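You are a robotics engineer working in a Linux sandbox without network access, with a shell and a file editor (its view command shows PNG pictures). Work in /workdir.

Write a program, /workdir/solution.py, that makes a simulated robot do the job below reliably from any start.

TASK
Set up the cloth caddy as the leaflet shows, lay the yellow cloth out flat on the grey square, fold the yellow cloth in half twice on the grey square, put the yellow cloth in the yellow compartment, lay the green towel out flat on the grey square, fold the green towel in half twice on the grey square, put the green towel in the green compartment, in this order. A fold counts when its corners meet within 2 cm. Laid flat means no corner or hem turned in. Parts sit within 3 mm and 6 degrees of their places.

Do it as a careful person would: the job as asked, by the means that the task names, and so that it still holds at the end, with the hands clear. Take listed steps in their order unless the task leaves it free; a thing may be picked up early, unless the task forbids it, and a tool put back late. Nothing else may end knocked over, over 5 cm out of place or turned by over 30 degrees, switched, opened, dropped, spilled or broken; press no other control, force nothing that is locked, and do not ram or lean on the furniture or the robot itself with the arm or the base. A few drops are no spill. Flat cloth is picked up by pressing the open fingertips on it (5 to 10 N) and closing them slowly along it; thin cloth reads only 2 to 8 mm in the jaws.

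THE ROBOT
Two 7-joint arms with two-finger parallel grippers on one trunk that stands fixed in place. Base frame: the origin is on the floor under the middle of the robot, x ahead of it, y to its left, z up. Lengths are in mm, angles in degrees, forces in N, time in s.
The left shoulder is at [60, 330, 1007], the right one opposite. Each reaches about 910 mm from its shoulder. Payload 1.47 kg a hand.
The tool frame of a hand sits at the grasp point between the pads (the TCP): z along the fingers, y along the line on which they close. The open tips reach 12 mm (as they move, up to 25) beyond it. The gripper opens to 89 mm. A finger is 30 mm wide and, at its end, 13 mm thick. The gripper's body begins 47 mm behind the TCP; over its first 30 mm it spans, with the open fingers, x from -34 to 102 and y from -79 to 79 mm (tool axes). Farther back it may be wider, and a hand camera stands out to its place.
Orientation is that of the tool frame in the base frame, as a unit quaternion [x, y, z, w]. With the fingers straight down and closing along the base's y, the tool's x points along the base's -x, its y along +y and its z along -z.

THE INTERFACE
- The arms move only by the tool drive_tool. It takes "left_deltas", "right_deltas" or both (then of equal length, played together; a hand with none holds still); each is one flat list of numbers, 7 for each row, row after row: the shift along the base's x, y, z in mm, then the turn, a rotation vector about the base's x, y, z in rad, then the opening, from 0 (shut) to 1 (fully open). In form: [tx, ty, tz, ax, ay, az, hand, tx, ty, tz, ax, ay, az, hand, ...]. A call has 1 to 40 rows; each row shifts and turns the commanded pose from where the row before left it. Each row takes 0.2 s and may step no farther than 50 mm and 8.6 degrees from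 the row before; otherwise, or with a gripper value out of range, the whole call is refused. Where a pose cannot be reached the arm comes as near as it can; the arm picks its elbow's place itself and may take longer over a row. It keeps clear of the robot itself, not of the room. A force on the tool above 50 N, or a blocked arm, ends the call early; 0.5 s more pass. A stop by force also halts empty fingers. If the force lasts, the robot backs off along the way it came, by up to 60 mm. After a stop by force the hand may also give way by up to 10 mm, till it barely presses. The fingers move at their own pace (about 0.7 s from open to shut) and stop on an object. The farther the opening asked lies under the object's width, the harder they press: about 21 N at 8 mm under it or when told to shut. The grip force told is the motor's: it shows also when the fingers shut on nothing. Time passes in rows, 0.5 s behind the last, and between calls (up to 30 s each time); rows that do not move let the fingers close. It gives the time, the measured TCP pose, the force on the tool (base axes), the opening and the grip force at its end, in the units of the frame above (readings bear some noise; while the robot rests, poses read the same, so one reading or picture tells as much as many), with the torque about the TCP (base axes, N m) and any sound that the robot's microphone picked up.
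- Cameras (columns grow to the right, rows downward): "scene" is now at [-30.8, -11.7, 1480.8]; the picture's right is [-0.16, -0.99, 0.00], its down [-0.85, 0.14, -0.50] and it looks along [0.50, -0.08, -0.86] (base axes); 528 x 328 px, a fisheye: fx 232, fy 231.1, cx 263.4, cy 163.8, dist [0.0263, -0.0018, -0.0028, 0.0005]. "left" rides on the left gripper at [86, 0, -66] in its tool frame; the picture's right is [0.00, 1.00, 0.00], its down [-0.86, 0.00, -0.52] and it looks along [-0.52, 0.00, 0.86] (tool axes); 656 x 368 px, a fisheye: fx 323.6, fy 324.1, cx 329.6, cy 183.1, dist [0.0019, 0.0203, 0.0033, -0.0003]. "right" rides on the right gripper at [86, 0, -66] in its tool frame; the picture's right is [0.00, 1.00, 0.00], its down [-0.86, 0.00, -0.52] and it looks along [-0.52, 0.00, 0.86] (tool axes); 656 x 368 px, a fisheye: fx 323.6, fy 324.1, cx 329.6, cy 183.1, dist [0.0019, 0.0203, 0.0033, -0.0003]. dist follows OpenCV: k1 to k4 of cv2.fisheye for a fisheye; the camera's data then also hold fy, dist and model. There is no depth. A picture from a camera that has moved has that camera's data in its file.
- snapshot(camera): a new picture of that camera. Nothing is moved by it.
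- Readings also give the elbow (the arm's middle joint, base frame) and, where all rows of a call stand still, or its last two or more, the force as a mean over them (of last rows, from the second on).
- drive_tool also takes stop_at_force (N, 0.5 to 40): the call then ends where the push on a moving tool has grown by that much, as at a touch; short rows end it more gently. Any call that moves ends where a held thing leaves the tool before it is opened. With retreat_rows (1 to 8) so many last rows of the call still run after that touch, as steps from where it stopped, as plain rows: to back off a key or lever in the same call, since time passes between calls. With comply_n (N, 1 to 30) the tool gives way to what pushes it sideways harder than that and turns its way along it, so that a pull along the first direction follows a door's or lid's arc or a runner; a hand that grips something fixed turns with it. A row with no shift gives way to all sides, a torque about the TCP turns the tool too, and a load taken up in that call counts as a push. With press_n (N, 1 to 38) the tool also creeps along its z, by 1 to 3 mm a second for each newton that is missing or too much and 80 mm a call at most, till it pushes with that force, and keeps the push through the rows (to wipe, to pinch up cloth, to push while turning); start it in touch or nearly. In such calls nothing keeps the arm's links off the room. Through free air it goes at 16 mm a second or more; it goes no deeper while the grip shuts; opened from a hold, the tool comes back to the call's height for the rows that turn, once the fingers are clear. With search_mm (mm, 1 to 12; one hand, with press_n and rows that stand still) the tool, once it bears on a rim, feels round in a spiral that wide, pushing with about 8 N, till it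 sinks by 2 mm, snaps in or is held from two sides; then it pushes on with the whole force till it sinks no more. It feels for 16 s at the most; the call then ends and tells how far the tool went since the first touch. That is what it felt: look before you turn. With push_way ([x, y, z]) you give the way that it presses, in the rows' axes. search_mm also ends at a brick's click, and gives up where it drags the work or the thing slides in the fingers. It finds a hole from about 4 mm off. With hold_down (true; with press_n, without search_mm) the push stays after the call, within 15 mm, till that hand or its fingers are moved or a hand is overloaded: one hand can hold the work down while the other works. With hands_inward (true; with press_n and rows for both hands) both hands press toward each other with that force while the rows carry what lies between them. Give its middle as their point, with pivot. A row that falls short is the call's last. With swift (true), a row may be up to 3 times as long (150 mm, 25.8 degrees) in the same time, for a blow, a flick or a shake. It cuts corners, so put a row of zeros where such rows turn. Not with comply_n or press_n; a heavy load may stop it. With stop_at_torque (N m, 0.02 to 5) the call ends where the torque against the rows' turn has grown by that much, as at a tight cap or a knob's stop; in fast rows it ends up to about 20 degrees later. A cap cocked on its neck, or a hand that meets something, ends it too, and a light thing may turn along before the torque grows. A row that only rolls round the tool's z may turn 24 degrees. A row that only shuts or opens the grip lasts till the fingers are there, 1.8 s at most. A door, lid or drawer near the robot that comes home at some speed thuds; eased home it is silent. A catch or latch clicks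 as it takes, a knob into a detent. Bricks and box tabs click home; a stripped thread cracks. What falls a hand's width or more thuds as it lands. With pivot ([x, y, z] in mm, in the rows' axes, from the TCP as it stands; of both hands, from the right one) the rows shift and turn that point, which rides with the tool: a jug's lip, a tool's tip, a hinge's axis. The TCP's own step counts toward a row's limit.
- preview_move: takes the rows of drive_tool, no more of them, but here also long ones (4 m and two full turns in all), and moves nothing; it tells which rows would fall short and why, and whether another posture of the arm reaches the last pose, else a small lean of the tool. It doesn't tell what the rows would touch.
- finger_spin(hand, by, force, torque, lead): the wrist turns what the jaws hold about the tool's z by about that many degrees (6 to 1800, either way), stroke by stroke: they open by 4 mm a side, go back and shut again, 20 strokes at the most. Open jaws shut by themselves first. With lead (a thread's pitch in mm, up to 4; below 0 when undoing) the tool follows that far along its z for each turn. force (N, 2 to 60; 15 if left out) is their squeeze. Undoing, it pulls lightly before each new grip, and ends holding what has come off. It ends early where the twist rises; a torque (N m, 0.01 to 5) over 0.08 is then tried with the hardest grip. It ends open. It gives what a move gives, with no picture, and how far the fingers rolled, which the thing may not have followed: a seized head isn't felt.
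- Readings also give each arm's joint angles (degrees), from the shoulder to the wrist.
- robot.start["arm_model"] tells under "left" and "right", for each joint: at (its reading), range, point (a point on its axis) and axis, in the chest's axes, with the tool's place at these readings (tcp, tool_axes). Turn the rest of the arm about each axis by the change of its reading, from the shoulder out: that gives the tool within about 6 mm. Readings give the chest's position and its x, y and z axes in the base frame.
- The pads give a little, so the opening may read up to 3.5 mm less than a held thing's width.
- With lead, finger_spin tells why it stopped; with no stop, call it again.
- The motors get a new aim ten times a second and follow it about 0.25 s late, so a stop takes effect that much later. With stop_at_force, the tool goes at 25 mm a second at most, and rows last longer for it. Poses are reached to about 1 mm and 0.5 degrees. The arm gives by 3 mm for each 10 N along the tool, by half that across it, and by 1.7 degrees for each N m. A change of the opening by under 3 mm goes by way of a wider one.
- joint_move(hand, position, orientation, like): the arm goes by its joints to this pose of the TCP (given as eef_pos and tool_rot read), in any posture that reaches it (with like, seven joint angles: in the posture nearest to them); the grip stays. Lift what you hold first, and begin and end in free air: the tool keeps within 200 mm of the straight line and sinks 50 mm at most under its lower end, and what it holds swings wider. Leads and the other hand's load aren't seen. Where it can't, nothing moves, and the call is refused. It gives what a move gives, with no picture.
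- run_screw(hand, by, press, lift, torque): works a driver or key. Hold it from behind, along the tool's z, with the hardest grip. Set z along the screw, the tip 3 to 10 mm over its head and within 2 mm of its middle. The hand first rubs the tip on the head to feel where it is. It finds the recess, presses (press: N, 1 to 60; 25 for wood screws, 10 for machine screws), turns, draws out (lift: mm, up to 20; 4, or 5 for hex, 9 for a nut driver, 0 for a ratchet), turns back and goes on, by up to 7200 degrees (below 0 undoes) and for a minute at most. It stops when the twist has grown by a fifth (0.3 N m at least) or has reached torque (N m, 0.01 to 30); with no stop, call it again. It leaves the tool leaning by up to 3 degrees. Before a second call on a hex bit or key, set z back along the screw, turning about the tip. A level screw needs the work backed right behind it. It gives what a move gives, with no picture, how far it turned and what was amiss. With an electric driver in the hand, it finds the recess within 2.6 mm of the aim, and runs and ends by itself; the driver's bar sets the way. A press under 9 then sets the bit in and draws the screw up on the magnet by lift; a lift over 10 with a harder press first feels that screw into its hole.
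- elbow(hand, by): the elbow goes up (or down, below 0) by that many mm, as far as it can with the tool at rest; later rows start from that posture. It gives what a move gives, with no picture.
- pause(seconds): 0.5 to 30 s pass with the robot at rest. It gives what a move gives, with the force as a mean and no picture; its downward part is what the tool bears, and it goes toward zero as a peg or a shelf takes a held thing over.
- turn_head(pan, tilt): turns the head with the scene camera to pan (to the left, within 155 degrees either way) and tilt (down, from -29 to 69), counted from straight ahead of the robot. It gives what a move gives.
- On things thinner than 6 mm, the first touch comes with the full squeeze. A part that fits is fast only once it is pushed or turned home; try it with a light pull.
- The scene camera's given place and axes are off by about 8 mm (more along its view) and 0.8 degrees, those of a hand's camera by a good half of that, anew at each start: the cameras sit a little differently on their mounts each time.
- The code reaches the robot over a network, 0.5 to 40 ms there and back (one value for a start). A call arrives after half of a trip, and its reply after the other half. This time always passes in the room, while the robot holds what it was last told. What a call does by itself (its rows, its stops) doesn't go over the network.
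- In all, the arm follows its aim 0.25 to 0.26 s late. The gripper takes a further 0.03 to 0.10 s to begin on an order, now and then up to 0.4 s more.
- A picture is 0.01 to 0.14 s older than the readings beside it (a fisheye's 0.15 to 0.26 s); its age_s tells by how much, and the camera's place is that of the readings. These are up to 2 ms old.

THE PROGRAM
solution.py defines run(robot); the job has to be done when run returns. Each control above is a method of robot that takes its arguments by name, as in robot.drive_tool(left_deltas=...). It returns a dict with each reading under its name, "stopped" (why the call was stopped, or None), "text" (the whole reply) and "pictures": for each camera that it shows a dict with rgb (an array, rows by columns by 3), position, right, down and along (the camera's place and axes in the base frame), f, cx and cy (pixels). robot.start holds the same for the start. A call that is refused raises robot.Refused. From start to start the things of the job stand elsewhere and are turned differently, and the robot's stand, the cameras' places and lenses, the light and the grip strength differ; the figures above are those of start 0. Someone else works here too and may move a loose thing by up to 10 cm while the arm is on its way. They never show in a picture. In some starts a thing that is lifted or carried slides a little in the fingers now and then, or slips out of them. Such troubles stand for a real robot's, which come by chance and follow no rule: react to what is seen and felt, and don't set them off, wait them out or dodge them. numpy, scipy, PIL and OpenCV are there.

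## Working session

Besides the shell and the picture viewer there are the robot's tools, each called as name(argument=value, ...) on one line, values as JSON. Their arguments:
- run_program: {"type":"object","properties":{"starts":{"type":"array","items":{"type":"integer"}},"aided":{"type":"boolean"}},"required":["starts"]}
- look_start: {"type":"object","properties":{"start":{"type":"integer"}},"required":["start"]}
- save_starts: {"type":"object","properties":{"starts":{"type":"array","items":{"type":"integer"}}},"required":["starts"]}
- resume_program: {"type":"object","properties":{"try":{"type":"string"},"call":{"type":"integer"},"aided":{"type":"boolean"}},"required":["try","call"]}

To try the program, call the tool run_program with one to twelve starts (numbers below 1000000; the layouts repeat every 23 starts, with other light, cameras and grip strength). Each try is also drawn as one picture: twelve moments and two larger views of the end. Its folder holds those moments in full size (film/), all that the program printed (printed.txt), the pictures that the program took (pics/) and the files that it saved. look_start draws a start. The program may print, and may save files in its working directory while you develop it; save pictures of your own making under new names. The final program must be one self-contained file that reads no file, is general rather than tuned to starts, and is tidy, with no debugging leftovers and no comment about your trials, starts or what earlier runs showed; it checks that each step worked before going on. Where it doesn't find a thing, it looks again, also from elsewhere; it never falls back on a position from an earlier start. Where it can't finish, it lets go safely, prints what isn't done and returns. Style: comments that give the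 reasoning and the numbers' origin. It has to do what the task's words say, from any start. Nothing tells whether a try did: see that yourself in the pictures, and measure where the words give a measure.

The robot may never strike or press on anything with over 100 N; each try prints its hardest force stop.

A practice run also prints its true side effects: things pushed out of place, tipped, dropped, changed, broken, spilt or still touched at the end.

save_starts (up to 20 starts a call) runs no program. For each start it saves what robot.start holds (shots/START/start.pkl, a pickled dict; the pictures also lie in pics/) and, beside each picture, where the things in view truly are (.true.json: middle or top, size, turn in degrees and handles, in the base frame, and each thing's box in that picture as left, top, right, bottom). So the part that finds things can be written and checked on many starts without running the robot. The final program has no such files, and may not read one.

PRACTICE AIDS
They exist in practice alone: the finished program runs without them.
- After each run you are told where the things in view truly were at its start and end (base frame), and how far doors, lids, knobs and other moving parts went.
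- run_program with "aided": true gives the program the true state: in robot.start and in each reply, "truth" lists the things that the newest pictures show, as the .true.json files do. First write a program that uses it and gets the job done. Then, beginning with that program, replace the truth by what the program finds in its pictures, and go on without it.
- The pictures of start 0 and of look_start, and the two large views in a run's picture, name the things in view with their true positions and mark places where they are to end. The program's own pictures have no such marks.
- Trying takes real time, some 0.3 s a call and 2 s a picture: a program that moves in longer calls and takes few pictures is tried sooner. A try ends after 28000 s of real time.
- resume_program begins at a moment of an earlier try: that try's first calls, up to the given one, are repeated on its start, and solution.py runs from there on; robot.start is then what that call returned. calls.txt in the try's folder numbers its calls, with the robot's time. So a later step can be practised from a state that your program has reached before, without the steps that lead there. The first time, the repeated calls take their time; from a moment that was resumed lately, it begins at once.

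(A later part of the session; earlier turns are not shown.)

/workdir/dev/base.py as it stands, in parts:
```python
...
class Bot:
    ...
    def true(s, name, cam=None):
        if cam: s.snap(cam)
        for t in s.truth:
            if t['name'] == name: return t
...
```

```bash
cd /workdir; cat dev/vis.py; cat dev/cl3.py
```

```text
from scipy import ndimage as ndi
class View:
    def __init__(s, pic):
        s.rgb = np.asarray(pic['rgb']); s.c = np.array(pic['position'], float)
        M = np.array([pic['right'], pic['down'], pic['along']], float).T
        u, _, vt = np.linalg.svd(M); s.M = u @ vt
        s.f = A(pic['f'], pic['fy']); s.o = A(pic['cx'], pic['cy']); s.k = np.array(pic['dist'], float)
    def bend(s, t):
        t2 = t * t
        return t * (1 + t2 * (s.k[0] + t2 * (s.k[1] + t2 * (s.k[2] + t2 * s.k[3]))))
    def project(s, P):
        q = (np.asarray(P, float) - s.c) @ s.M
        r = np.hypot(q[..., 0], q[..., 1]) + 1e-9
        return q[..., :2] * (s.bend(np.minimum(np.arctan2(r, q[..., 2]), 1.7)) / r)[..., None] * s.f + s.o
    def ray(s, px):
        d = (np.asarray(px, float) - s.o) / s.f
        r = np.hypot(d[..., 0], d[..., 1]) + 1e-9; t = r.copy()
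        for _ in range(6): t = t - (s.bend(t) - r)
        return np.concatenate([d * (np.sin(t) / r)[..., None], np.cos(t)[..., None]], -1) @ s.M.T
    def onto(s, px, z):
        d = s.ray(px)
        return s.c + d * ((z - s.c[2]) / d[..., 2])[..., None]
    def plan(s, grid, z, img=None):
        px = s.project(grid.points(z)).astype(np.float32)
        return cv2.remap(s.rgb if img is None else img, px[..., 0], px[..., 1], cv2.INTER_LINEAR)
class Grid:
    """top view: up is +x, left is +y"""
    def __init__(s, centre, half, mm=1.0):
        s.c = np.array(centre[:2], float); s.mm = mm; s.h = np.round(np.broadcast_to(half, 2) / mm).astype(int)
    def points(s, z):
        r, c = np.mgrid[:2 * s.h[0] + 1, :2 * s.h[1] + 1]
        return np.dstack([s.xy(np.dstack([c, r])), np.full(r.shape, float(z))])
    def xy(s, px): return s.c - (np.asarray(px, float)[..., ::-1] - s.h) * s.mm
    def px(s, xy): return ((s.c - np.asarray(xy, float)[..., :2]) / s.mm + s.h)[..., ::-1]
def colourness(rgb, colour):
    r, g, b = np.moveaxis(rgb.astype(np.float32), -1, 0)
    if colour == 'yellow': return np.where((g > 0.62 * r) & (r > 0.95 * g), (np.minimum(r, 1.2 * g) - b) / (r + 12), 0) / 0.8
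    return (g - np.maximum(r, b * 0.9)) / (g + 10) / 0.42
def outline(mask, grid):
    cs, _ = cv2.findContours(mask.astype(np.uint8), cv2.RETR_EXTERNAL, cv2.CHAIN_APPROX_NONE)
    c = grid.xy(max(cs, key=cv2.contourArea)[:, 0])
    if np.sum(c[:, 0] * np.roll(c[:, 1], -1) - c[:, 1] * np.roll(c[:, 0], -1)) < 0: c = c[::-1]
    c = ndi.gaussian_filter1d(c, 1.0, axis=0, mode='wrap')
    c = np.vstack([c, c[:1]]); d = np.r_[0, np.cumsum(np.linalg.norm(np.diff(c, axis=0), axis=1))]
    t = np.arange(0, d[-1], 1.0)
    return np.c_[np.interp(t, d, c[:, 0]), np.interp(t, d, c[:, 1])]
def cross2(a, b): return a[..., 0] * b[..., 1] - a[..., 1] * b[..., 0]
def line_fit(P):
    m = P.mean(0); u, sv, vt = np.linalg.svd(P - m, full_matrices=False)
    d = vt[0] if vt[0] @ (P[-1] - P[0]) > 0 else -vt[0]
    return m, d, sv[1] / np.sqrt(len(P))
def find_corners(c, arm=26):
    n = len(c); k = 10
    a, b = np.roll(c, k, 0) - c, np.roll(c, -k, 0) - c
    turn = 180 - np.degrees(np.arctan2(cross2(b, a), (a * b).sum(1))) % 360
    out = []
    for i in np.flatnonzero((turn > 40) & (turn == ndi.maximum_filter1d(turn, 17, mode='wrap'))):
        m1, d1, e1 = line_fit(c[(i - np.arange(4, arm)) % n]); m2, d2, e2 = line_fit(c[(i + np.arange(4, arm)) % n])
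        ang = np.degrees(np.arctan2(cross2(d2, d1), d1 @ d2)) % 360
        if not 25 < ang < 150: continue
        tip = m1 + d1 * cross2(m2 - m1, d2) / cross2(d1, d2)
        gap = np.linalg.norm(c[(i + np.arange(-5, 6)) % n] - tip, axis=1).min()
        out.append(dict(i=i, tip=tip, inward=unit(d1 + d2), angle=ang, gap=gap, rough=max(e1, e2), d1=d1, d2=d2,
                        cost=abs(ang - 90) / 15 + gap / 1.2 + max(e1, e2) / 0.4))
    return sorted(out, key=lambda q: q['cost'])
def cloth_mask(v, grid, colour, near, z=742):
    m = v.plan(grid, z, colourness(cv2.GaussianBlur(v.rgb, (0, 0), 0.6), colour)) > 0.5
    m = cv2.morphologyEx(m.astype(np.uint8), cv2.MORPH_OPEN, np.ones((2, 2), np.uint8)) if False else m
    lab, n = ndi.label(m)
    best = None
    for k in range(1, n + 1):
        ar = (lab == k).sum() * grid.mm ** 2
        if ar < 2500: continue
        d = np.linalg.norm(grid.xy(np.argwhere(lab == k).mean(0)[::-1]) - near[:2])
        if best is None or d < best[0]: best = (d, k)
    return None if best is None else ndi.binary_fill_holes(lab == best[1])
CAM = A(86, 0, -66)
def over(p, height, yaw=180, extra=0):
    """pose from which the hand camera looks down on p"""
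    a = att(yaw, 29 + extra, yaw + 180)
    return A(p[0], p[1], TABLE + height) - rot(a).apply(CAM), a
def draw(v, grid, m, cs, name):
    im = v.plan(grid, 742)[..., ::-1].copy()
    if m is not None:
        k, _ = cv2.findContours(m.astype(np.uint8), cv2.RETR_EXTERNAL, cv2.CHAIN_APPROX_NONE); cv2.drawContours(im, k, -1, (255, 0, 0), 1)
    for q in cs:
        p = tuple(int(x) for x in grid.px(q['tip'])); cv2.circle(im, p, 4, (0, 0, 255), 1)
        cv2.putText(im, '%.1f/%d' % (q['cost'], q.get('angle', 0)), (p[0] + 4, p[1] - 4), 0, 0.42, (255, 255, 255), 1)
    cv2.imwrite(name, im)

OTHER = {L: R, R: L}
def azim(h, p): return bearing(np.asarray(p)[:2] - A(60, 330 * SIDE[h]))
def radius(h, p): return float(np.linalg.norm(np.asarray(p)[:2] - A(60, 330 * SIDE[h])))
def wrap(a): return (a + 180) % 360 - 180
def in_range(h, p, yaw):
    mid = 180 + azim(h, p)
    return mid + wrap(yaw - mid)
def tip_pose(p, a, z): return A(p[0], p[1], z) - rot(a).apply(A(0, 0, 25))
def reach_lean(h, p, yaw):
    return att(yaw, np.clip((radius(h, p) - 695) * 0.25, 0, 40), azim(h, p))
PARK = {L: (A(430, 400, 1000), att(190)), R: (A(430, -400, 1000), att(170))}
PINCH = {'yellow': (31, 46), 'green': (36, 54)}
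SIZE = {'yellow': 260, 'green': 278}
def holds(b, h): return b.last[h + '_opening'] > 0.8
def quad(o):
    """corners: far-left, far-right, near-right, near-left"""
    a = np.radians((cv2.minAreaRect(o.astype(np.float32))[2] + 45) % 90 - 45)
    return np.array([o[np.argmax(o @ A(np.cos(a + t), np.sin(a + t)))] for t in np.radians([45, -45, -135, 135])])
def across(o, p, d):
    n = A(-d[1], d[0]); near = o[np.abs((o - p) @ n) < 1.5]; t = (near - p) @ d
    return p + d * t.min(), p + d * t.max()
def seams(rgb, mask):
    """strength of sharp brightness steps inside the cloth"""
    lum = np.log(cv2.GaussianBlur(rgb[..., 1].astype(np.float32), (0, 0), 1.2) + 8)
    g = np.hypot(cv2.Sobel(lum, cv2.CV_32F, 1, 0), cv2.Sobel(lum, cv2.CV_32F, 0, 1)) / 8
    return g * ndi.binary_erosion(mask, iterations=5)
def apart(p):
    gaps = []
    for h in (L, R):
        a = A(60, 330 * SIDE[h]); d = p[h] - a; t = np.clip((p[OTHER[h]] - a) @ d / (d @ d), 0, 1)
        gaps.append(np.linalg.norm(a + t * d - p[OTHER[h]]))
    return min(gaps)
class Job:
    def __init__(s, b, sq, col):
        s.b = b; s.sq = sq; s.k = 0; s.col = col; s.inset, s.jaw = PINCH[col]; s.var = {}; s.way = 0; s.rng = np.random.default_rng(1)
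    def look(s, h, c, height=400, tag=''):
        b = s.b; col = s.col
        far = max(0, radius(h, c) - 640)
        p, a = over(c[:2] - far * heading(azim(h, c))[:2], height, extra=np.degrees(np.arctan2(far, height)))
        b.path([{h: (p, a, 1.0), OTHER[h]: PARK[OTHER[h]]}], hold=1)
        v = View(b.snap(h, 'top')); G = Grid(c, 260); m = cloth_mask(v, G, col, c); o = outline(m, G); cs = find_corners(o)
        sm = seams(v.plan(G, 742), m)
        for q in cs:
            spot = np.zeros(m.shape, np.uint8); cv2.circle(spot, tuple(int(x) for x in G.px(q['tip'] + 22 * q['inward'])), 26, 1, -1)
            q['seam'] = float(np.sort(sm[spot > 0])[-40]); q['cost'] += abs(q['angle'] - 90) / 15 + np.clip((q['seam'] - 0.018) * 60, 0, 2.5)
            if s.way: q['cost'] += np.clip(s.way * (q['tip'][0] - s.sq[0]) / 100, -0.8, 0.8)
        s.way = 0
        hull = cv2.approxPolyDP(cv2.convexHull(o.astype(np.float32)), 7, True)[:, 0]
        for p in hull:
            i = int(np.argmin(np.linalg.norm(o - p, axis=1)))
            if all(np.linalg.norm(q['tip'] - p) > 30 for q in cs):
                t = o[(i + 18) % len(o)] - o[i - 18]; cs.append(dict(i=i, tip=o[i], inward=unit(A(-t[1], t[0])), cost=8.0))
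        cs.sort(key=lambda q: q['cost'])
        s.k += 1; s.name = f'top{s.k:02d}{tag}.png'; draw(v, G, m, cs, s.name); s.G = G
        cen = G.xy(np.argwhere(m).mean(0)[::-1]); q4 = quad(o)
        sides = np.linalg.norm(q4 - np.roll(q4, -1, 0), axis=1); fill = m.sum() / cv2.contourArea(q4.astype(np.float32))
        log('look', s.k, tag, 'call', b.calls, 't', b.last['time'], 'area', int(m.sum()), 'centre', cen, 'sides', sides, 'fill', float(fill), 'seam', int((sm > 0.04).sum()))
        return dict(mask=m, outline=o, corners=cs, centre=cen, area=m.sum(), quad=q4, sides=sides, fill=fill, seam=(sm > 0.04).sum())
    def mark(s, spots):
        im = cv2.imread(s.name)
        for h, q in spots.items():
            p = tuple(int(x) for x in s.G.px(q['tip'] + s.inset * q['inward'])); cv2.putText(im, h[0].upper(), (p[0] - 5, p[1] + 5), 0, 0.6, (255, 0, 255), 2)
        cv2.imwrite(s.name, im)
    def pose(s, h, q, turn=0):
        """pinch pose for a spot; turn: how far the spot is to be turned afterwards"""
        p = q['tip'] + q.get('inset', s.inset) * q['inward']
        if 'att' in q: return p, q['att']
        want = bearing(q['inward']); mid = 180 + azim(h, p); best = None
        for flip in (0, 180):
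            y = wrap(want + flip - mid)
            lo, hi = max(-165, -165 - turn), min(165, 165 - turn); c = float(np.clip(y, lo, hi))
            cost = abs(c - y) + (22 if flip else 0)
            if best is None or cost < best[0]: best = (cost, mid + c)
        return p, reach_lean(h, p, best[1])
    def hover(s, h, q, turn=0):
        p, a = s.pose(h, q, turn)
        return tip_pose(p, a, TABLE + 90), a, q.get('jaw', s.jaw) / 89
    def refine(s, h, q):
        v = View(s.b.snap(h, 'near')); G = Grid(q['tip'], 85)
        m = v.plan(G, 742, colourness(cv2.GaussianBlur(v.rgb, (0, 0), 0.8), s.col)) > 0.5
        if m.sum() < 500: return None
        cs = [e for e in find_corners(outline(m, G), 22) if np.linalg.norm(e['tip'] - q['tip']) < 45 and e['inward'] @ q['inward'] > 0.7]
        if cs:
            e = min(cs, key=lambda e: np.linalg.norm(e['tip'] - q['tip'])); return dict(q, tip=e['tip'], inward=e['inward'])
        c, r = G.px(q['tip'] + s.inset * q['inward']).astype(int)
        return q if m[r, c] else None
    def take(s, h, q, turn=0, f=7):
        b = s.b; w = q.get('jaw', s.jaw); inset = q.get('inset', s.inset)
        for attempt in range(3):
            b.move(h, *s.hover(h, dict(q, jaw=w), turn))
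            if 'angle' in q:
                q = s.refine(h, q)
                if q is None: return False
            p, a = s.pose(h, dict(q, inset=inset), turn)
            if abs(a[0] - b.a[h][0]) > 60: a = b.a[h]
            lift = 15 * np.sin(np.radians(np.linalg.norm(a[1:]))) + q.get('thick', 0)
            b.path([{h: (tip_pose(p, a, TABLE + 45), a)}, {h: (tip_pose(p, a, TABLE + lift + 9),)}])
            b.move(h, tip_pose(p, a, TABLE - 8), stop_at_force=3)
            r = b.rows({h: [[0] * 6 + [g] for g in list(np.linspace(w - 9, 14, 3) / 89) + [0]]}, press_n=f, push_way=[0, 0, -1]); b.g[h] = 0
            b.move(h, b.p[h] + A(0, 0, 14))
            log('  pinch', h, r[h + '_eef_pos'], a, 'open', r[h + '_opening'], b.last[h + '_opening'])
            if holds(b, h): return True
            w += 6; inset += 4
        return False
    def release(s, hands, shift=(0, 0)):
        b = s.b
        b.grip(hands, 0.45, 1)
        b.path([{h: (b.p[h] + A(*shift, 25),) for h in hands}, {h: (b.p[h] + A(*shift, 110),) for h in hands}])
    def trail(s, h, yaw):
        b = s.b; k = SIDE[h]; x = 560
        P = lambda y, z: A(x, s.sq[1] + k * y, TABLE + z)
        first = A(*(b.p[h][:2] * 0.7 + P(0, 0)[:2] * 0.3), TABLE + 300)
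        b.path([{h: (first, att(yaw, 20, azim(h, first)))}, {h: (P(-60, 390), att(yaw, 30, -k * 70))}, {h: (P(-135, 385), att(yaw, 40, -k * 70))}], hold=0)
        if not holds(b, h): return False
        b.path([{h: (P(-80, 320),)}, {h: (P(20, 215), att(yaw, 30, -k * 80))}, {h: (P(140, 70),)}, {h: (P(220, 36), att(yaw, 20, -k * 90))}], step=45)
        return holds(b, h)
    def pairs(s, st):
        o = st['outline']; cs = st['corners']; side = SIZE[s.col]; best = None
        for q in cs:
            for e in cs:
                d = q['tip'] - e['tip']; n = np.linalg.norm(d); d = d / (n + 1e-9)
                p = {L: q['tip'] + s.inset * q['inward'], R: e['tip'] + s.inset * e['inward']}
                far = max(radius(h, p[h]) for h in p)
                if not 160 < n < side * 1.17 or d[1] < -0.2 or far > 765 or np.linalg.norm(p[L] - p[R]) < 125: continue
                i, j = sorted((q['i'], e['i']))
                dev = min(np.abs(cross2(arc - q['tip'], d)).max() for arc in (o[i:j], np.vstack([o[j:], o[:i]])))
                c1, c2 = sorted((min(q['cost'], 7), min(e['cost'], 7)))
                cost = c1 + 0.6 * c2 + min(dev / 7, 4) + abs(n - side) / 20 + max(0, far - 715) / 25 + 0.7 * (1 - d[1])
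                if best is None or cost < best[0]: best = (cost, {L: q, R: e})
        return best
    def spread(s, sp):
        b = s.b; sq = s.sq; n = SIZE[s.col]
        d = unit(sp[L]['tip'] - sp[R]['tip']); turn = wrap(90 - bearing(d))
        way = 1 if (sp[L]['inward'] + sp[R]['inward']) @ A(d[1], -d[0]) < 0 else -1
        twist = {h: turn + np.clip(wrap(bearing(A(-way, -SIDE[h])) - bearing(sp[h]['inward']) - turn), -40, 40) for h in sp}
        p = {h: s.pose(h, sp[h])[0] for h in sp}; crowded = apart(p) < 150
        b.path([{L: s.hover(L, sp[L], twist[L]), R: PARK[R] if crowded else s.hover(R, sp[R], twist[R])}])
        if not s.take(L, sp[L], twist[L]): return False
        yaw = {L: b.a[L][0] + twist[L]}
        if crowded:
            arm = (b.p[L][:2] - p[R]) * 0.92
            for part in np.linspace(0.1, 1, 10):
                to = p[R] + np.linalg.norm(arm) * heading(bearing(arm) + part * turn)[:2]
                if apart({L: to, R: p[R]}) > 165: break
            log('  swing', float(part * turn))
            b.move(L, A(*to, TABLE + 60), reach_lean(L, to, b.a[L][0] + part * twist[L]), step=25)
        if not s.take(R, sp[R], twist[R]): return False
        yaw[R] = b.a[R][0] + twist[R]
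        for h in (L, R):
            mid = 180 + azim(h, A(500 if way < 0 else 700, sq[1] + SIDE[h] * 110)); yaw[h] = np.clip(yaw[h], mid - 165, mid + 165)
        def both(x, z, w, lean):
            return {h: (A(x, sq[1] + SIDE[h] * w / 2, TABLE + z), att(yaw[h]) + att(0, lean, 0) + att(0, 15, -90 * SIDE[h])) for h in (L, R)}
        w = min(np.linalg.norm(b.p[L] - b.p[R]), n - 60)
        b.path([{h: (b.p[h] + A(0, 0, 100),) for h in (L, R)}, both(580, 340, w, 10)])
        for h in (L, R): b.sync(h)
        b.path([both(580, 340, n + 20, 10)], stop_at_force=2)
        w0 = w; w = b.p[L][1] - b.p[R][1]; log('  way', way, 'turn', float(turn), 'stretched', float(w0), float(w), b.last['left_opening'], b.last['right_opening'])
        if not (holds(b, L) and holds(b, R)): return False
        w -= 5
        end = sq[0] + way * (n / 2 - 22) - 5
        at = lambda t, z, lean=15: both(end + way * t, z, w, lean if way > 0 else max(lean, 15 - t / 15))
        if s.var['lay'] == 'T':
            b.path([at(-310, n + 40)], hold=3)
            b.path([at(-280, n - 5), at(-220, n - 25), at(-145, n - 90), at(-70, 70), at(-25, 36, 10), at(0, 32, 10)], step=35)
        else:
            b.path([at(-130, n + 60)], hold=3)
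            b.path([at(-170, n + 60), at(-250, n + 55), at(-290, n + 30), at(-240, n - 40), at(-160, n - 130), at(-95, 65), at(-60, 42), at(-30, 35, 12), at(0, 32, 10)], step=140, turn=20, swift=True, hold=1)
        s.release([L, R]); s.way = way
        return True
    def put_down(s):
        b = s.b; held = [h for h in (L, R) if b.g[h] == 0 and holds(b, h)]
        if not held or b.p[held[0]][2] < TABLE + 100: return s.release([L, R])
        h = OTHER[held[0]]
        b.path([{h: (None, None, 0.6)}, {h: PARK[h]}])
        s.trail(held[0], 180); s.release(held[:1])
    def flat(s, st):
        sharp = sum(any(np.linalg.norm(e['tip'] - p) < 10 and 68 < e.get('angle', 0) < 106 for e in st['corners']) for p in st['quad'])
        n = SIZE[s.col]
        return sharp == 4 and 0.96 < st['fill'] < 1.06 and st['sides'].min() > 0.90 * n and st['area'] > 0.93 * n * n and st['seam'] < 100
    def flatten(s, c, limit):
        b = s.b; eye = L
        while True:
            st = s.look(eye, c); c = st['centre']; eye = R
            if s.flat(st): return st
            if b.last['time'] > limit: return None
            best = s.pairs(st)
            if best and best[0] < 14:
                log('  pair', best[0]); s.mark(best[1])
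                if not s.spread(best[1]): s.put_down()
                c = s.sq; continue
            good = [q for q in st['corners'] if q['cost'] < 8 and radius(L, q['tip'] + 30 * q['inward']) < 730]
            if good: q = good[0]
            else:
                p = max([p for p in st['outline'][::5] if radius(L, p) < 720], key=lambda p: np.linalg.norm(p - c))
                q = dict(tip=p, inward=unit(c - p), inset=38)
            s.mark({L: q}); b.go(right=PARK[R])
            if s.take(L, q) and s.trail(L, s.rng.choice([150, 240, 270])): c = A(560, s.sq[1] + 60)
            else: eye = L
            s.release([L])
    def lay(s, at, half, hands):
        b = s.b
        b.path([at(-230, half + 45, 0)], hold=3, step=35)
        b.snap('scene', 'hang')
        if s.var['lay'] == 'T': b.path([at(-205, half + 15, 0), at(-150, half - 5, 0), at(-70, 65, 0.5), at(-30, 42, 1), at(0, 38, 1)], step=25)
        else: b.path([at(-200, half + 25, 0), at(-130, half - 25, 0.2), at(-70, 65, 0.6), at(-35, 45, 1), at(-12, 39, 1), at(0, 38, 1)], step=140, turn=20, swift=True, hold=1)
        b.grip(hands, 0.3, 1)
        b.path([at(30, 42, 1), at(40, 110, 1)], step=20)
    def fold1(s, st):
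        b = s.b; sq = s.sq; q = st['quad']; o = st['outline']
        u = unit(q[0] + q[1] - q[2] - q[3]); d = A(-u[1], u[0]); sp = {}
        for h, edge in ((L, (q[0] + q[3]) / 2), (R, (q[1] + q[2]) / 2)):
            tip = across(o, edge, d)[1 if h == L else 0]
            sp[h] = dict(tip=tip, inward=-SIDE[h] * d, inset=20, att=att(bearing(d) + (180 if h == L else 0)))
        half = (st['sides'][1] + st['sides'][3]) / 4; s.mark(sp)
        b.path([{h: s.hover(h, sp[h]) for h in sp}])
        if not (s.take(L, sp[L]) and s.take(R, sp[R])): return log('missed')
        w = np.linalg.norm(b.p[L] - b.p[R])
        def both(x, z, w, lean=0): return {h: (A(x, sq[1] + SIDE[h] * w / 2, TABLE + z), att(270 if h == L else 90, lean, 0)) for h in (L, R)}
        b.path([both(sq[0], half + 50, w - 3)], step=30)
        b.path([both(sq[0], half + 50, w + 40)], stop_at_force=1.5)
        w2 = b.p[L][1] - b.p[R][1] - 4; log('w', float(w), float(w2)); w = w2
        s.lay(lambda t, z, k: both(485 - t, z, w, 15 + 20 * k), half, [L, R])
    def fold2(s, st):
        b = s.b; sq = s.sq; q = st['quad']; o = st['outline']
        d = unit(q[0] + q[3] - q[1] - q[2]); u = A(d[1], -d[0]); half = np.linalg.norm(q[0] + q[3] - q[1] - q[2]) / 4
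        near, far = across(o, q.mean(0), u); jaw = s.jaw + 6
        if s.var['fold'] == 'one':
            c = (near + far) / 2
            if not s.take(R, dict(tip=c, inward=u, inset=0, jaw=jaw, thick=3, att=att(180 + bearing(u))), f=9): return log('missed')
            P = lambda t, z, k: {R: (A(c[0], sq[1] - 45 - t, TABLE + z), att(180, 15 + 20 * k, 90))}
            b.move(R, b.p[R] + A(0, 0, half + 10), step=30)
            return s.lay(P, half, [R])
        sp = {L: dict(tip=far, inward=-u, inset=20, jaw=jaw, thick=3, att=att(180 + bearing(u), 5, 180)),
              R: dict(tip=near, inward=u, inset=20, jaw=jaw, thick=6, att=att(360 + bearing(u), 17, 0))}
        s.mark(sp)
        hv = {h: s.hover(h, sp[h]) for h in sp}
        b.path([{L: (hv[L][0] + A(0, 130, 60), *hv[L][1:]), R: (hv[R][0] + A(0, -130, 60), *hv[R][1:])}, hv])
        if not (s.take(L, sp[L], f=9) and s.take(R, sp[R], f=9)): return log('missed')
        w = np.linalg.norm(b.p[L] - b.p[R]); x = (b.p[L][0] + b.p[R][0]) / 2; y = (b.p[L][1] + b.p[R][1]) / 2
        def both(y, z, w, lean=0):
            return {L: (A(x + w / 2, y, TABLE + z), att(180, 5, 180) + att(0, lean, -90)), R: (A(x - w / 2, y, TABLE + z), att(360, 17, 0) + att(0, lean, 90))}
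        b.path([both(y, half + 50, w)], step=30)
        b.path([both(y, half + 50, w + 30)], stop_at_force=1.5)
        w2 = b.p[L][0] - b.p[R][0] - 3; log('w', float(w), float(w2)); w = w2
        s.lay(lambda t, z, k: both(sq[1] - 45 - t, z, w), half, [L, R])
    def stow(s, st, box):
        b = s.b; q = st['quad']; d = unit(q[0] + q[3] - q[1] - q[2]); tip = across(st['outline'], q.mean(0), d)[0]
        yaw = bearing(d) + (0 if s.var['stow'] == 'along' else 90)
        sp = dict(tip=tip, inward=d, inset=22 if s.var['stow'] == 'along' else 36, jaw=56, thick=12, att=att(yaw)); s.mark({R: sp})
        if not s.take(R, sp, f=10): return log('missed')
        a = att(round(yaw / 90) * 90)
        P = lambda y, z: {R: (A(box[0], box[1] + y, TABLE + z), a)}
        b.path([{R: (b.p[R] + A(0, -30, 60),)}, P(190, 150), P(110, 135), P(20, 95), P(-35, 70), P(-48, 48)], step=20)
        b.snap('scene', 'stow')
        b.grip(R, 0.42, 1); b.path([P(-48, 150)], step=25)
```

```bash
cd /workdir; cat dev/xs.py | head -40; cat dev/e8.py; cat dev/mk.sh; cat dev/m3.py; cat dev/m2.py; cat dev/kin.py
```

```text
XS = [[442, 135], [531, 92], [383, 81], [457, 69], [453, 92], [440, 141], [384, 72], [438, 149], [380, 92], [481, 114], [388, 48], [453, 90], [384, 72], [454, 88], [440, 142], [434, 160], [423, 187], [363, 146], [444, 127], [456, 78], [438, 146], [452, 95], [457, 68]]

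def run(robot):
    b = Bot(robot); b.truth = robot.start['truth']
    k = XS.index([int(x) for x in robot.start['left_eef_pos'][:2]]) % 12
    col = 'yellow' if k % 2 == 0 else 'green'; name = 'yellow cloth' if k % 2 == 0 else 'green towel'
    c = np.array(b.true(name)['centre']); sq = np.array(b.true('grey square')['top']); y = np.array(b.true('yellow cloth')['centre'])
    J = Job(b, sq, col); J.var = dict(lay='TF'[k // 2 % 2], fold=['two', 'one', 'two'][k // 4], stow=['along', 'across', 'across', 'along'][k // 2 % 4]); log(col, J.var)
    b.go(left=(A(500, 250, 1050), att(180)), right=PARK[R])
    if col == 'green':
        b.path([{L: (A(y[0], y[1], 850), att(180), 0.7)}, {L: (A(y[0], y[1], 775),)}]); b.grip(L, 0, 1)
        b.path([{L: (A(y[0], y[1], 900),)}, {L: (A(540, sq[1] + 540, 900),)}, {L: (A(540, sq[1] + 520, 820),)}]); b.grip(L, 0.7, 1)
        b.path([{L: (A(520, sq[1] + 500, 1000),)}])
    st = J.flatten(c, 175)
    if st is None: return
    J.fold1(st)
    st = J.look(R, A(545, sq[1]), 330, 'fold1')
    J.fold2(st)
    b.path([{L: (b.p[L] + A(0, 130, 60),), R: (b.p[R] + A(0, -130, 60),)}])
    st = J.look(R, A(545, sq[1] + 20), 280, 'fold2')
    box = A(526 if col == 'yellow' else 714, sq[1] - 295)
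    J.stow(st, box)
    J.look(R, box, 280, 'stowed')
#!/bin/bash
cat "$@" > /workdir/solution.py
import sys, cv2, numpy as np, glob
# m3.py run scale starts... : one row per start of its top*.png
run, sc = sys.argv[1], float(sys.argv[2]); rows=[]
for k in sys.argv[3:]:
    ims=[]
    for f in sorted(glob.glob(f'/workdir/runs/{run}_start{k}/top*.png')):
        im=cv2.imread(f); c=im.shape[0]//2; im=im[c-215:c+215,c-215:c+215].copy()
        cv2.putText(im,k+':'+f.split('/')[-1][3:-4],(4,24),0,0.8,(0,0,255),2); ims.append(cv2.resize(im,None,fx=sc,fy=sc,interpolation=cv2.INTER_AREA))
    n=int(1950//ims[0].shape[1])
    for i in range(0,len(ims),n): rows.append(np.hstack(ims[i:i+n]))
W=max(r.shape[1] for r in rows)
cv2.imwrite('/workdir/dev/m.png',np.vstack([np.pad(r,((0,0),(0,W-r.shape[1]),(0,0))) for r in rows]))
import sys, cv2, numpy as np, glob
# m2.py cols scale files... ; hand pictures are turned upright
cols, sc = int(sys.argv[1]), float(sys.argv[2]); fs = sys.argv[3:]
ims=[]
for f in fs:
    im=cv2.imread(f)
    if '/pics/' in f and 'scene' not in f: im=im[::-1,::-1].copy()
    im=cv2.resize(im,None,fx=sc,fy=sc,interpolation=cv2.INTER_CUBIC if sc>1 else cv2.INTER_AREA)
    pp=f.split('/'); cv2.putText(im,pp[1].split('start')[-1]+':'+pp[-1][:-4],(4,14),0,0.45,(0,0,255),1)
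    ims.append(im)
H=max(i.shape[0] for i in ims); W=max(i.shape[1] for i in ims)
rows=(len(ims)+cols-1)//cols
M=np.zeros((rows*H,cols*W,3),np.uint8)
for k,i in enumerate(ims): M[k//cols*H:k//cols*H+i.shape[0],k%cols*W:k%cols*W+i.shape[1]]=i
cv2.imwrite('/workdir/dev/m.png',M)
import numpy as np, pickle
from scipy.spatial.transform import Rotation as Rot
from scipy.optimize import least_squares
M = pickle.load(open('/workdir/shots/0/start.pkl','rb'))['arm_model']
def fk(h, q):
    m = M[h]; R = np.eye(3); t = np.zeros(3); pts=[]
    for p, a, q0, qi in zip(m['point'], m['axis'], m['at'], q):
        p = np.array(p); a = np.array(a)/np.linalg.norm(a)
        pts.append(R@p+t+[0,0,1007])
        Ri = Rot.from_rotvec(a*np.radians(qi-q0)).as_matrix()
        t = R@(p-Ri@p)+t; R = R@Ri
    return R@np.array(m['tcp'])+t+[0,0,1007], R@np.array(m['tool_axes']).T, pts
def ori(yaw, lean=0, way=0):
    w = np.radians(way)
    return Rot.from_rotvec(np.radians(lean)*np.array([np.sin(w), -np.cos(w), 0]))*Rot.from_euler('z', yaw, degrees=True)*Rot.from_quat([0,1,0,0])
def ik(h, p, R, q0=None, w=0.02):
    rg = np.array(M[h]['range']); R = R.as_matrix()
    best=None
    for j7 in ([-120,0,120] if q0 is None else [q0[6]]):
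        q = np.array([0,10,0,100,0,60,j7],float) if q0 is None else np.array(q0,float)
        def f(x):
            a, B, _ = fk(h, x)
            return np.r_[a-p, 200*Rot.from_matrix(B@R.T).as_rotvec(), w*x[2], w*0.3*x[4]]
        r = least_squares(f, q, bounds=(rg[:,0]+2, rg[:,1]-2))
        if best is None or r.cost<best.cost: best=r
    return np.round(best.x), round(float(np.linalg.norm(best.fun[:6])),1)
if __name__=='__main__':
    for h,p,o in [('left',(480,50,1000),(270,90,-90)),('left',(480,50,1200),(90,90,-90)),('left',(480,50,1200),(90,45,-90)),('left',(480,50,900),(270,90,-90)),
                  ('right',(480,-50,1000),(90,90,90)),('right',(480,-50,1200),(270,90,90)),('right',(480,-50,1200),(270,45,90)),
                  ('left',(740,25,766),(180,0,0)),('left',(740,25,766),(180,30,0)),('left',(470,25,766),(180,30,180)),('left',(470,25,766),(180,50,180)),('right',(740,-85,766),(180,0,0)),
                  ('left',(790,350,766),(180,10,0)),('left',(890,350,766),(180,30,0)),('right',(780,-440,790),(180,0,0)),('right',(780,-440,790),(180,10,0)),('right',(730,-565,790),(180,0,0)),('right',(672,-680,790),(180,0,0)),('right',(724,-602,800),(180,0,0)),
                  ('right',(714,-250,780),(180,0,0)),('right',(400,-400,950),(180,0,0))]:
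        print(h,p,o,*ik(h,np.array(p,float),ori(*o)))
```

```bash
cd /workdir; ls runs/014_start3 runs/014_start3/pics; cat runs/014_start3/log.txt; echo ------; cat runs/014_start11/log.txt
```

```text
runs/014_start3:
calls.txt
film
film.png
log.txt
pics
printed.txt
snap_001_top.pkl
snap_002_near.pkl
snap_003_top.pkl
snap_004_near.pkl
snap_005_near.pkl
snap_006_top.pkl
snap_007_near.pkl
snap_008_near.pkl
snap_009_top.pkl
snap_010_near.pkl
snap_011_near.pkl
snap_012_near.pkl
snap_013_top.pkl
snap_014_near.pkl
snap_015_near.pkl
snap_016_top.pkl
snap_017_hang.pkl
snap_018_top.pkl
snap_019_hang.pkl
snap_020_top.pkl
snap_021_stow.pkl
snap_022_top.pkl
solution.py
top01.png
top02.png
top03.png
top04.png
top05.png
top06.png
top07fold1.png
top08fold2.png
top09stowed.png

runs/014_start3/pics:
000_left.json
000_left.png
000_right.json
000_right.png
000_scene.json
000_scene.png
011_left.json
011_left.png
015_left.json
015_left.png
028_right.json
028_right.png
032_left.json
032_left.png
039_right.json
039_right.png
055_right.json
055_right.png
059_left.json
059_left.png
068_right.json
068_right.png
073_right.json
073_right.png
076_left.json
076_left.png
083_left.json
083_left.png
090_right.json
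090_right.png
104_right.json
104_right.png
108_left.json
108_left.png
114_right.json
114_right.png
129_right.json
129_right.png
146_scene.json
146_scene.png
151_right.json
151_right.png
168_scene.json
168_scene.png
174_right.json
174_right.png
182_scene.json
182_scene.png
186_right.json
186_right.png
green {'lay': 'F', 'fold': 'two', 'stow': 'across'}
look 1  call 8 t 17.7 area 26773 centre [785.1, 254.2] sides [192.0, 61.6, 227.9, 152.7] fill 1.24 seam 3718
  pinch left [737.3, 162.3, 767.9] [36.3, 0.2, -0.0] open 7.7 7.1
look 2  call 21 t 51.1 area 36801 centre [528.4, 14.2] sides [266.8, 201.4, 252.6, 104.9] fill 1.17 seam 1956
  pair 11.27
  pinch left [544.1, 179.9, 766.8] [249.1, 0.0, -0.0] open 6.8 6.4
  pinch right [603.5, -13.9, 770.7] [157.5, 0.0, 0.0] open 7.0 5.9
  way 1 turn -14.75 stretched 205.35 220.4 6.1 6.2
look 3  call 42 t 91.3 area 68444 centre [612.3, -55.8] sides [242.0, 266.9, 202.4, 279.2] fill 1.14 seam 46
  pair 5.15
  pinch left [504.4, -162.2, 768.8] [59.0, 0.0, -0.0] open 6.6 6.5
  swing -45.34
look 4  call 56 t 121.9 area 50202 centre [645.8, -17.1] sides [275.9, 281.0, 115.0, 206.4] fill 1.14 seam 2373
  pair 5.36
STOP stopped in row 1 (left hand): the held thing left the tool; the commanded pose is now the measured one
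  pinch left [728.3, 62.5, 769.1] [217.2, 5.8, -2.3] open 4.4 0.3
SHORT left [734.9, 51.2, 784.3] [214.9, 9.0, -3.8] [734.6, 51.3, 777.7] 0.0 [16.4, 59.4, 10.5, 61.2, -11.3, 50.5, 62.5]
  pinch left [735.7, 51.1, 769.8] [214.7, 9.0, -3.7] open 6.5 6.5
  pinch right [695.0, -154.4, 768.8] [112.8, 0.0, 0.0] open 6.0 4.1
  way 1 turn 12.29 stretched 210.5 226.0 7.1 4.1
look 5  call 83 t 174.2 area 70908 centre [625.0, -54.6] sides [260.3, 263.9, 272.8, 264.3] fill 1.01 seam 0
  pair 3.39
  pinch left [526.6, 56.0, 768.5] [310.3, 0.0, -0.0] open 4.5 4.5
  pinch right [507.1, -145.5, 768.3] [39.2, 0.0, 0.0] open 6.1 6.1
  way -1 turn 2.39 stretched 206.18 218.6 4.5 5.3
look 6  call 104 t 212.2 area 72439 centre [600.1, -50.2] sides [274.9, 273.0, 257.6, 267.6] fill 1.01 seam 0
  pinch left [592.8, 62.5, 768.5] [268.1, 0.0, 0.0] open 4.9 4.9
  pinch right [594.6, -164.9, 768.4] [88.1, 0.0, 0.0] open 6.2 4.6
w 229.3 236.5
look 7 fold1 call 124 t 247.7 area 40517 centre [559.3, -57.7] sides [282.4, 140.2, 290.4, 140.8] fill 1.01 seam 0
SHORT left [613.2, -56.7, 854.9] [180.6, -5.0, 0.0] [611.9, -50.3, 855.6] 0.28 [54.6, 59.4, -43.9, 55.3, 39.1, 81.9, 19.3]
  pinch left [616.0, -59.0, 771.8] [180.6, -5.0, 0.0] open 12.3 10.8
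  pinch right [504.3, -55.7, 772.9] [360.6, 17.0, 0.0] open 9.8 9.8
w 110.9 109.2
SHORT right [504.4, 130.0, 928.2] [360.0, 17.0, 0.0] [505.0, 111.9, 927.1] 0.12 [175.2, -64.0, -91.2, 90.3, -80.9, 87.4, -94.6]
SHORT right [504.4, -100.0, 778.0] [360.0, 17.0, 0.0] [503.8, -97.8, 784.0] 0.67 [135.0, -69.4, -96.6, 128.0, -95.2, 69.8, -94.1]
SHORT left [613.6, -140.0, 850.0] [180.0, -5.0, 0.0] [614.1, -109.5, 779.8] 0.37 [34.3, 77.9, 16.1, 23.3, -13.0, 83.4, 40.1]
SHORT right [504.4, -140.0, 850.0] [360.0, 17.0, 0.0] [504.2, -115.1, 779.9] 0.23 [132.5, -68.9, -97.1, 129.2, -95.4, 69.3, -95.5]
look 8 fold2 call 145 t 286.7 area 23001 centre [572.3, -9.5] sides [138.5, 148.9, 143.7, 153.9] fill 1.08 seam 0
SHORT right [560.3, -46.1, 790.8] [159.2, 0.3, 0.2] [559.2, -46.8, 783.6] 0.28 [154.8, -69.6, -103.7, 98.2, -71.3, 74.0, 88.5]
  pinch right [561.4, -44.6, 777.3] [159.4, 0.0, 0.0] open 18.4 15.9
look 9 stowed call 156 t 305.0 area 27914 centre [716.2, -355.9] sides [167.2, 146.0, 175.3, 155.6] fill 1.08 seam 1535
------
green {'lay': 'F', 'fold': 'two', 'stow': 'across'}
look 1  call 8 t 19.4 area 26620 centre [771.1, 215.0] sides [183.4, 77.1, 229.8, 147.8] fill 1.2 seam 3911
  pinch left [762.4, 277.3, 780.6] [272.5, 1.5, -0.1] open 8.8 8.2
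SHORT left [560.0, 115.0, 776.0] [240.0, 0.0, -20.0] [563.7, 114.0, 780.7] 0.32 [11.0, 27.7, 7.9, 115.7, 28.8, 33.6, 54.0]
SHORT left [563.7, 114.0, 890.7] [240.0, 0.2, -20.2] [560.3, 115.4, 883.4] 0.0 [11.5, 15.8, 6.0, 114.3, 24.7, 46.3, 60.6]
look 2  call 21 t 43.6 area 25362 centre [547.2, 27.7] sides [143.9, 152.8, 196.4, 111.7] fill 1.31 seam 623
  pair 11.59
  pinch left [576.0, 120.9, 779.8] [299.7, 0.0, -0.0] open 9.1 8.9
  pinch right [517.9, -66.3, 768.3] [85.3, 0.0, 0.0] open 6.5 5.1
  way -1 turn 10.35 stretched 196.5 239.9 8.9 4.6
SHORT left [483.0, 12.5, 772.0] [308.5, 15.0, -15.0] [484.2, 13.6, 779.1] 1.94 [31.5, 21.5, 5.7, 135.0, 8.0, 0.8, 157.2]
SHORT left [484.2, 13.6, 889.1] [308.8, 16.9, -15.4] [485.5, 14.5, 878.8] 2.03 [31.5, 7.2, 4.7, 132.0, 7.4, 20.0, 158.0]
look 3  call 42 t 80.7 area 37100 centre [541.0, -78.1] sides [202.1, 221.5, 286.0, 100.2] fill 1.03 seam 2254
  pair 11.32
  pinch left [501.7, -5.5, 775.2] [307.8, 0.0, -0.0] open 13.9 12.9
SHORT right [624.0, -112.8, 774.0] [160.4, 0.0, 0.0] [620.1, -117.5, 773.5] 0.55 [24.6, 38.5, -4.5, 95.9, 3.8, 45.5, 38.4]
  pinch right [623.8, -113.9, 768.3] [160.4, 0.0, 0.0] open 4.6 4.6
  way 1 turn -49.03 stretched 164.26 201.7 8.8 4.1
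SHORT left [717.0, -6.6, 772.0] [219.0, 10.0, -15.0] [716.3, -9.7, 778.9] 0.77 [18.7, 56.7, 10.3, 68.9, 2.3, 38.9, 60.6]
SHORT left [716.3, -9.7, 888.9] [219.1, 10.5, -15.6] [713.3, -7.3, 882.6] 0.73 [18.9, 47.9, 9.9, 66.4, 2.7, 50.6, 62.2]
look 4  call 63 t 113.7 area 47003 centre [680.4, -96.3] sides [182.6, 268.4, 175.6, 199.5] fill 1.15 seam 1920
  pair 4.3
  pinch left [553.0, -113.6, 768.7] [32.0, 0.0, -0.0] open 7.1 6.7
  swing -24.97
  pinch right [720.1, -205.2, 768.4] [96.0, 0.0, 0.0] open 5.8 5.7
  way -1 turn -62.42 stretched 182.89 212.3 6.7 6.1
look 5  call 85 t 168.2 area 74530 centre [606.3, -96.8] sides [278.5, 271.3, 261.9, 274.2] fill 1.01 seam 0
  pinch left [606.4, 17.7, 768.4] [266.9, 0.0, 0.0] open 6.2 6.0
  pinch right [594.4, -209.5, 768.7] [86.9, 0.0, 0.0] open 6.6 6.0
w 228.99 237.9
look 6 fold1 call 105 t 208.8 area 41589 centre [560.1, -107.3] sides [284.3, 141.6, 291.5, 139.5] fill 1.03 seam 0
SHORT left [616.2, -106.1, 854.9] [180.1, -5.0, 0.0] [524.9, 211.3, 955.4] 5.82 [-37.7, 7.4, 54.1, 113.1, -6.1, 65.1, 24.2]
SHORT right [503.7, -106.3, 853.9] [360.1, 17.0, 0.0] [502.3, -167.9, 942.8] 99.49 [-30.4, 72.8, 105.2, 114.5, 88.4, -94.6, -175.4]
SHORT left [616.2, -106.1, 854.9] [180.1, -5.0, 0.0] [613.4, -97.8, 856.6] 0.31 [30.3, 73.6, 36.8, 21.2, -31.7, 92.7, 42.7]
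  pinch left [616.8, -106.7, 771.4] [180.1, -5.0, 0.0] open 10.6 9.4
SHORT right [503.7, -106.3, 853.9] [360.1, 17.0, 0.0] [501.4, -166.7, 942.2] 99.04 [-30.8, 71.6, 104.6, 114.9, 89.3, -93.2, -175.5]
  pinch right [500.2, -107.3, 768.1] [261.2, 23.6, 0.2] open 6.0 4.3
SHORT left [614.9, -106.8, 933.9] [180.0, -5.0, 0.0] [613.8, -104.8, 815.7] 0.23 [30.9, 75.7, 31.3, 23.6, -26.9, 87.7, 42.9]
SHORT right [500.2, -106.8, 933.9] [360.0, 17.0, 0.0] [502.1, -107.6, 802.7] 83.96 [-16.0, 58.0, 73.6, 116.2, 89.2, -65.5, -175.7]
SHORT left [629.9, -106.8, 933.9] [180.0, -5.0, 0.0] [613.9, -104.7, 815.5] 0.23 [30.9, 75.7, 31.3, 23.6, -26.9, 87.7, 42.9]
SHORT right [485.2, -106.8, 933.9] [360.0, 17.0, 0.0] [502.2, -107.5, 801.6] 84.04 [-16.0, 58.1, 73.5, 116.2, 89.0, -65.4, -175.4]
w 114.71 108.7
SHORT left [611.9, 80.0, 928.9] [180.0, -5.0, 0.0] [612.6, -89.0, 824.2] 0.28 [24.7, 66.2, 30.9, 41.5, -25.1, 81.0, 44.7]
SHORT right [503.2, 80.0, 928.9] [360.0, 17.0, 0.0] [503.0, -107.5, 802.3] 84.05 [-16.1, 58.0, 73.5, 116.3, 88.9, -65.3, -175.3]
SHORT left [611.9, -150.0, 778.0] [180.0, -5.0, 0.0] [606.1, -64.2, 838.1] 0.67 [18.9, 58.4, 32.2, 55.0, -24.0, 76.9, 44.9]
SHORT right [503.2, -150.0, 778.0] [360.0, 17.0, 0.0] [505.0, -104.8, 806.1] 83.99 [-16.1, 57.7, 73.8, 116.4, 88.5, -65.1, -175.2]
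SHORT left [611.9, -190.0, 850.0] [180.0, -5.0, 0.0] [614.6, -69.4, 838.4] 0.26 [21.2, 61.3, 31.2, 49.0, -24.4, 79.2, 44.3]
SHORT right [503.2, -190.0, 850.0] [360.0, 17.0, 0.0] [505.4, -103.2, 807.1] 84.01 [-15.9, 57.6, 73.8, 116.1, 88.6, -65.0, -175.2]
SHORT left [614.6, 60.6, 898.4] [180.1, -5.0, 0.2] [613.0, -28.2, 857.2] 0.11 [14.1, 52.9, 32.6, 61.9, -23.4, 75.8, 43.1]
SHORT right [505.4, -233.2, 867.1] [276.3, 23.8, 0.6] [505.3, -109.0, 809.5] 0.0 [-15.9, 53.7, 71.8, 116.9, 91.1, -61.6, -175.5]
look 7 fold2 call 126 t 252.1 area 29092 centre [565.9, -85.4] sides [210.0, 102.2, 179.6, 143.7] fill 1.27 seam 1289
  pinch right [540.6, -140.4, 776.0] [165.0, 0.0, 0.0] open 8.6 7.6
SHORT right [714.0, -448.0, 788.0] [180.0, 0.0, 0.0] [608.6, -189.1, 860.0] 9.06 [4.8, 77.3, 72.1, 25.9, 111.6, -93.9, -141.5]
SHORT right [714.0, -448.0, 890.0] [180.0, 0.0, 0.0] [616.7, -212.3, 862.8] 8.62 [2.7, 77.2, 72.3, 25.3, 111.2, -93.7, -144.7]
look 8 stowed call 137 t 267.1 area 25167 centre [717.5, -397.7] sides [155.6, 156.3, 156.0, 157.2] fill 1.03 seam 0
```

```bash
cd /workdir; python3 dev/m3.py 014 0.9 3 11; python3 -c "
import json;d=json.load(open('shots/0/pics/000_scene.true.json'));print(json.dumps(d)[:5000])"
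```

```text
{"time_s": 0.0, "things": [{"name": "divider", "centre": [739.0, -521.0, 770.0], "size": [178.0, 4.0, 50.0], "yaw": -7.0, "tilt": 0, "foot_top_z": [745.0, 795.0], "box": [335, 67, 349, 99]}, {"name": "yellow marker peg", "centre": [590.0, -596.0, 761.0], "size": [22.0, 22.0, 42.0], "yaw": 106.0, "tilt": 0, "foot_top_z": [740.0, 782.0], "box": [365, 100, 371, 108]}, {"name": "green marker peg", "centre": [582.0, -530.0, 761.0], "size": [22.0, 22.0, 42.0], "yaw": 14.0, "tilt": 0, "foot_top_z": [740.0, 782.0]}, {"name": "yellow cloth", "centre": [539.0, 218.0, 762.0], "corners": [[549.0, 131.0, 765.0], [663.0, 237.0, 742.0], [463.0, 291.0, 741.0], [427.0, 206.0, 741.0]], "top_z": 807.0, "box": [161, 117, 201, 165]}, {"name": "grey square", "top": [605.0, -5.0, 740.0], "size": [350.0, 350.0], "yaw": -90.0}, {"name": "yellow compartment", "top": [526.0, -300.0, 744.0], "size": [176.0, 178.0], "yaw": -90.0}, {"name": "green towel", "centre": [786.0, 354.0, 759.0], "corners": [[826.0, 240.0, 750.0], [895.0, 410.0, 743.0], [755.0, 453.0, 755.0], [755.0, 224.0, 746.0]], "top_z": 797.0, "box": [134, 91, 182, 118]}, {"name": "green compartment", "top": [714.0, -300.0, 744.0], "size": [176.0, 178.0], "yaw": -90.0}, {"name": "marker holder", "centre": [525.0, -480.0, 749.0], "size": [40.0, 100.0, 18.0], "yaw": -90.0, "tilt": 0, "foot_top_z": [740.0, 758.0], "box": [342, 109, 359, 130]}]}
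```

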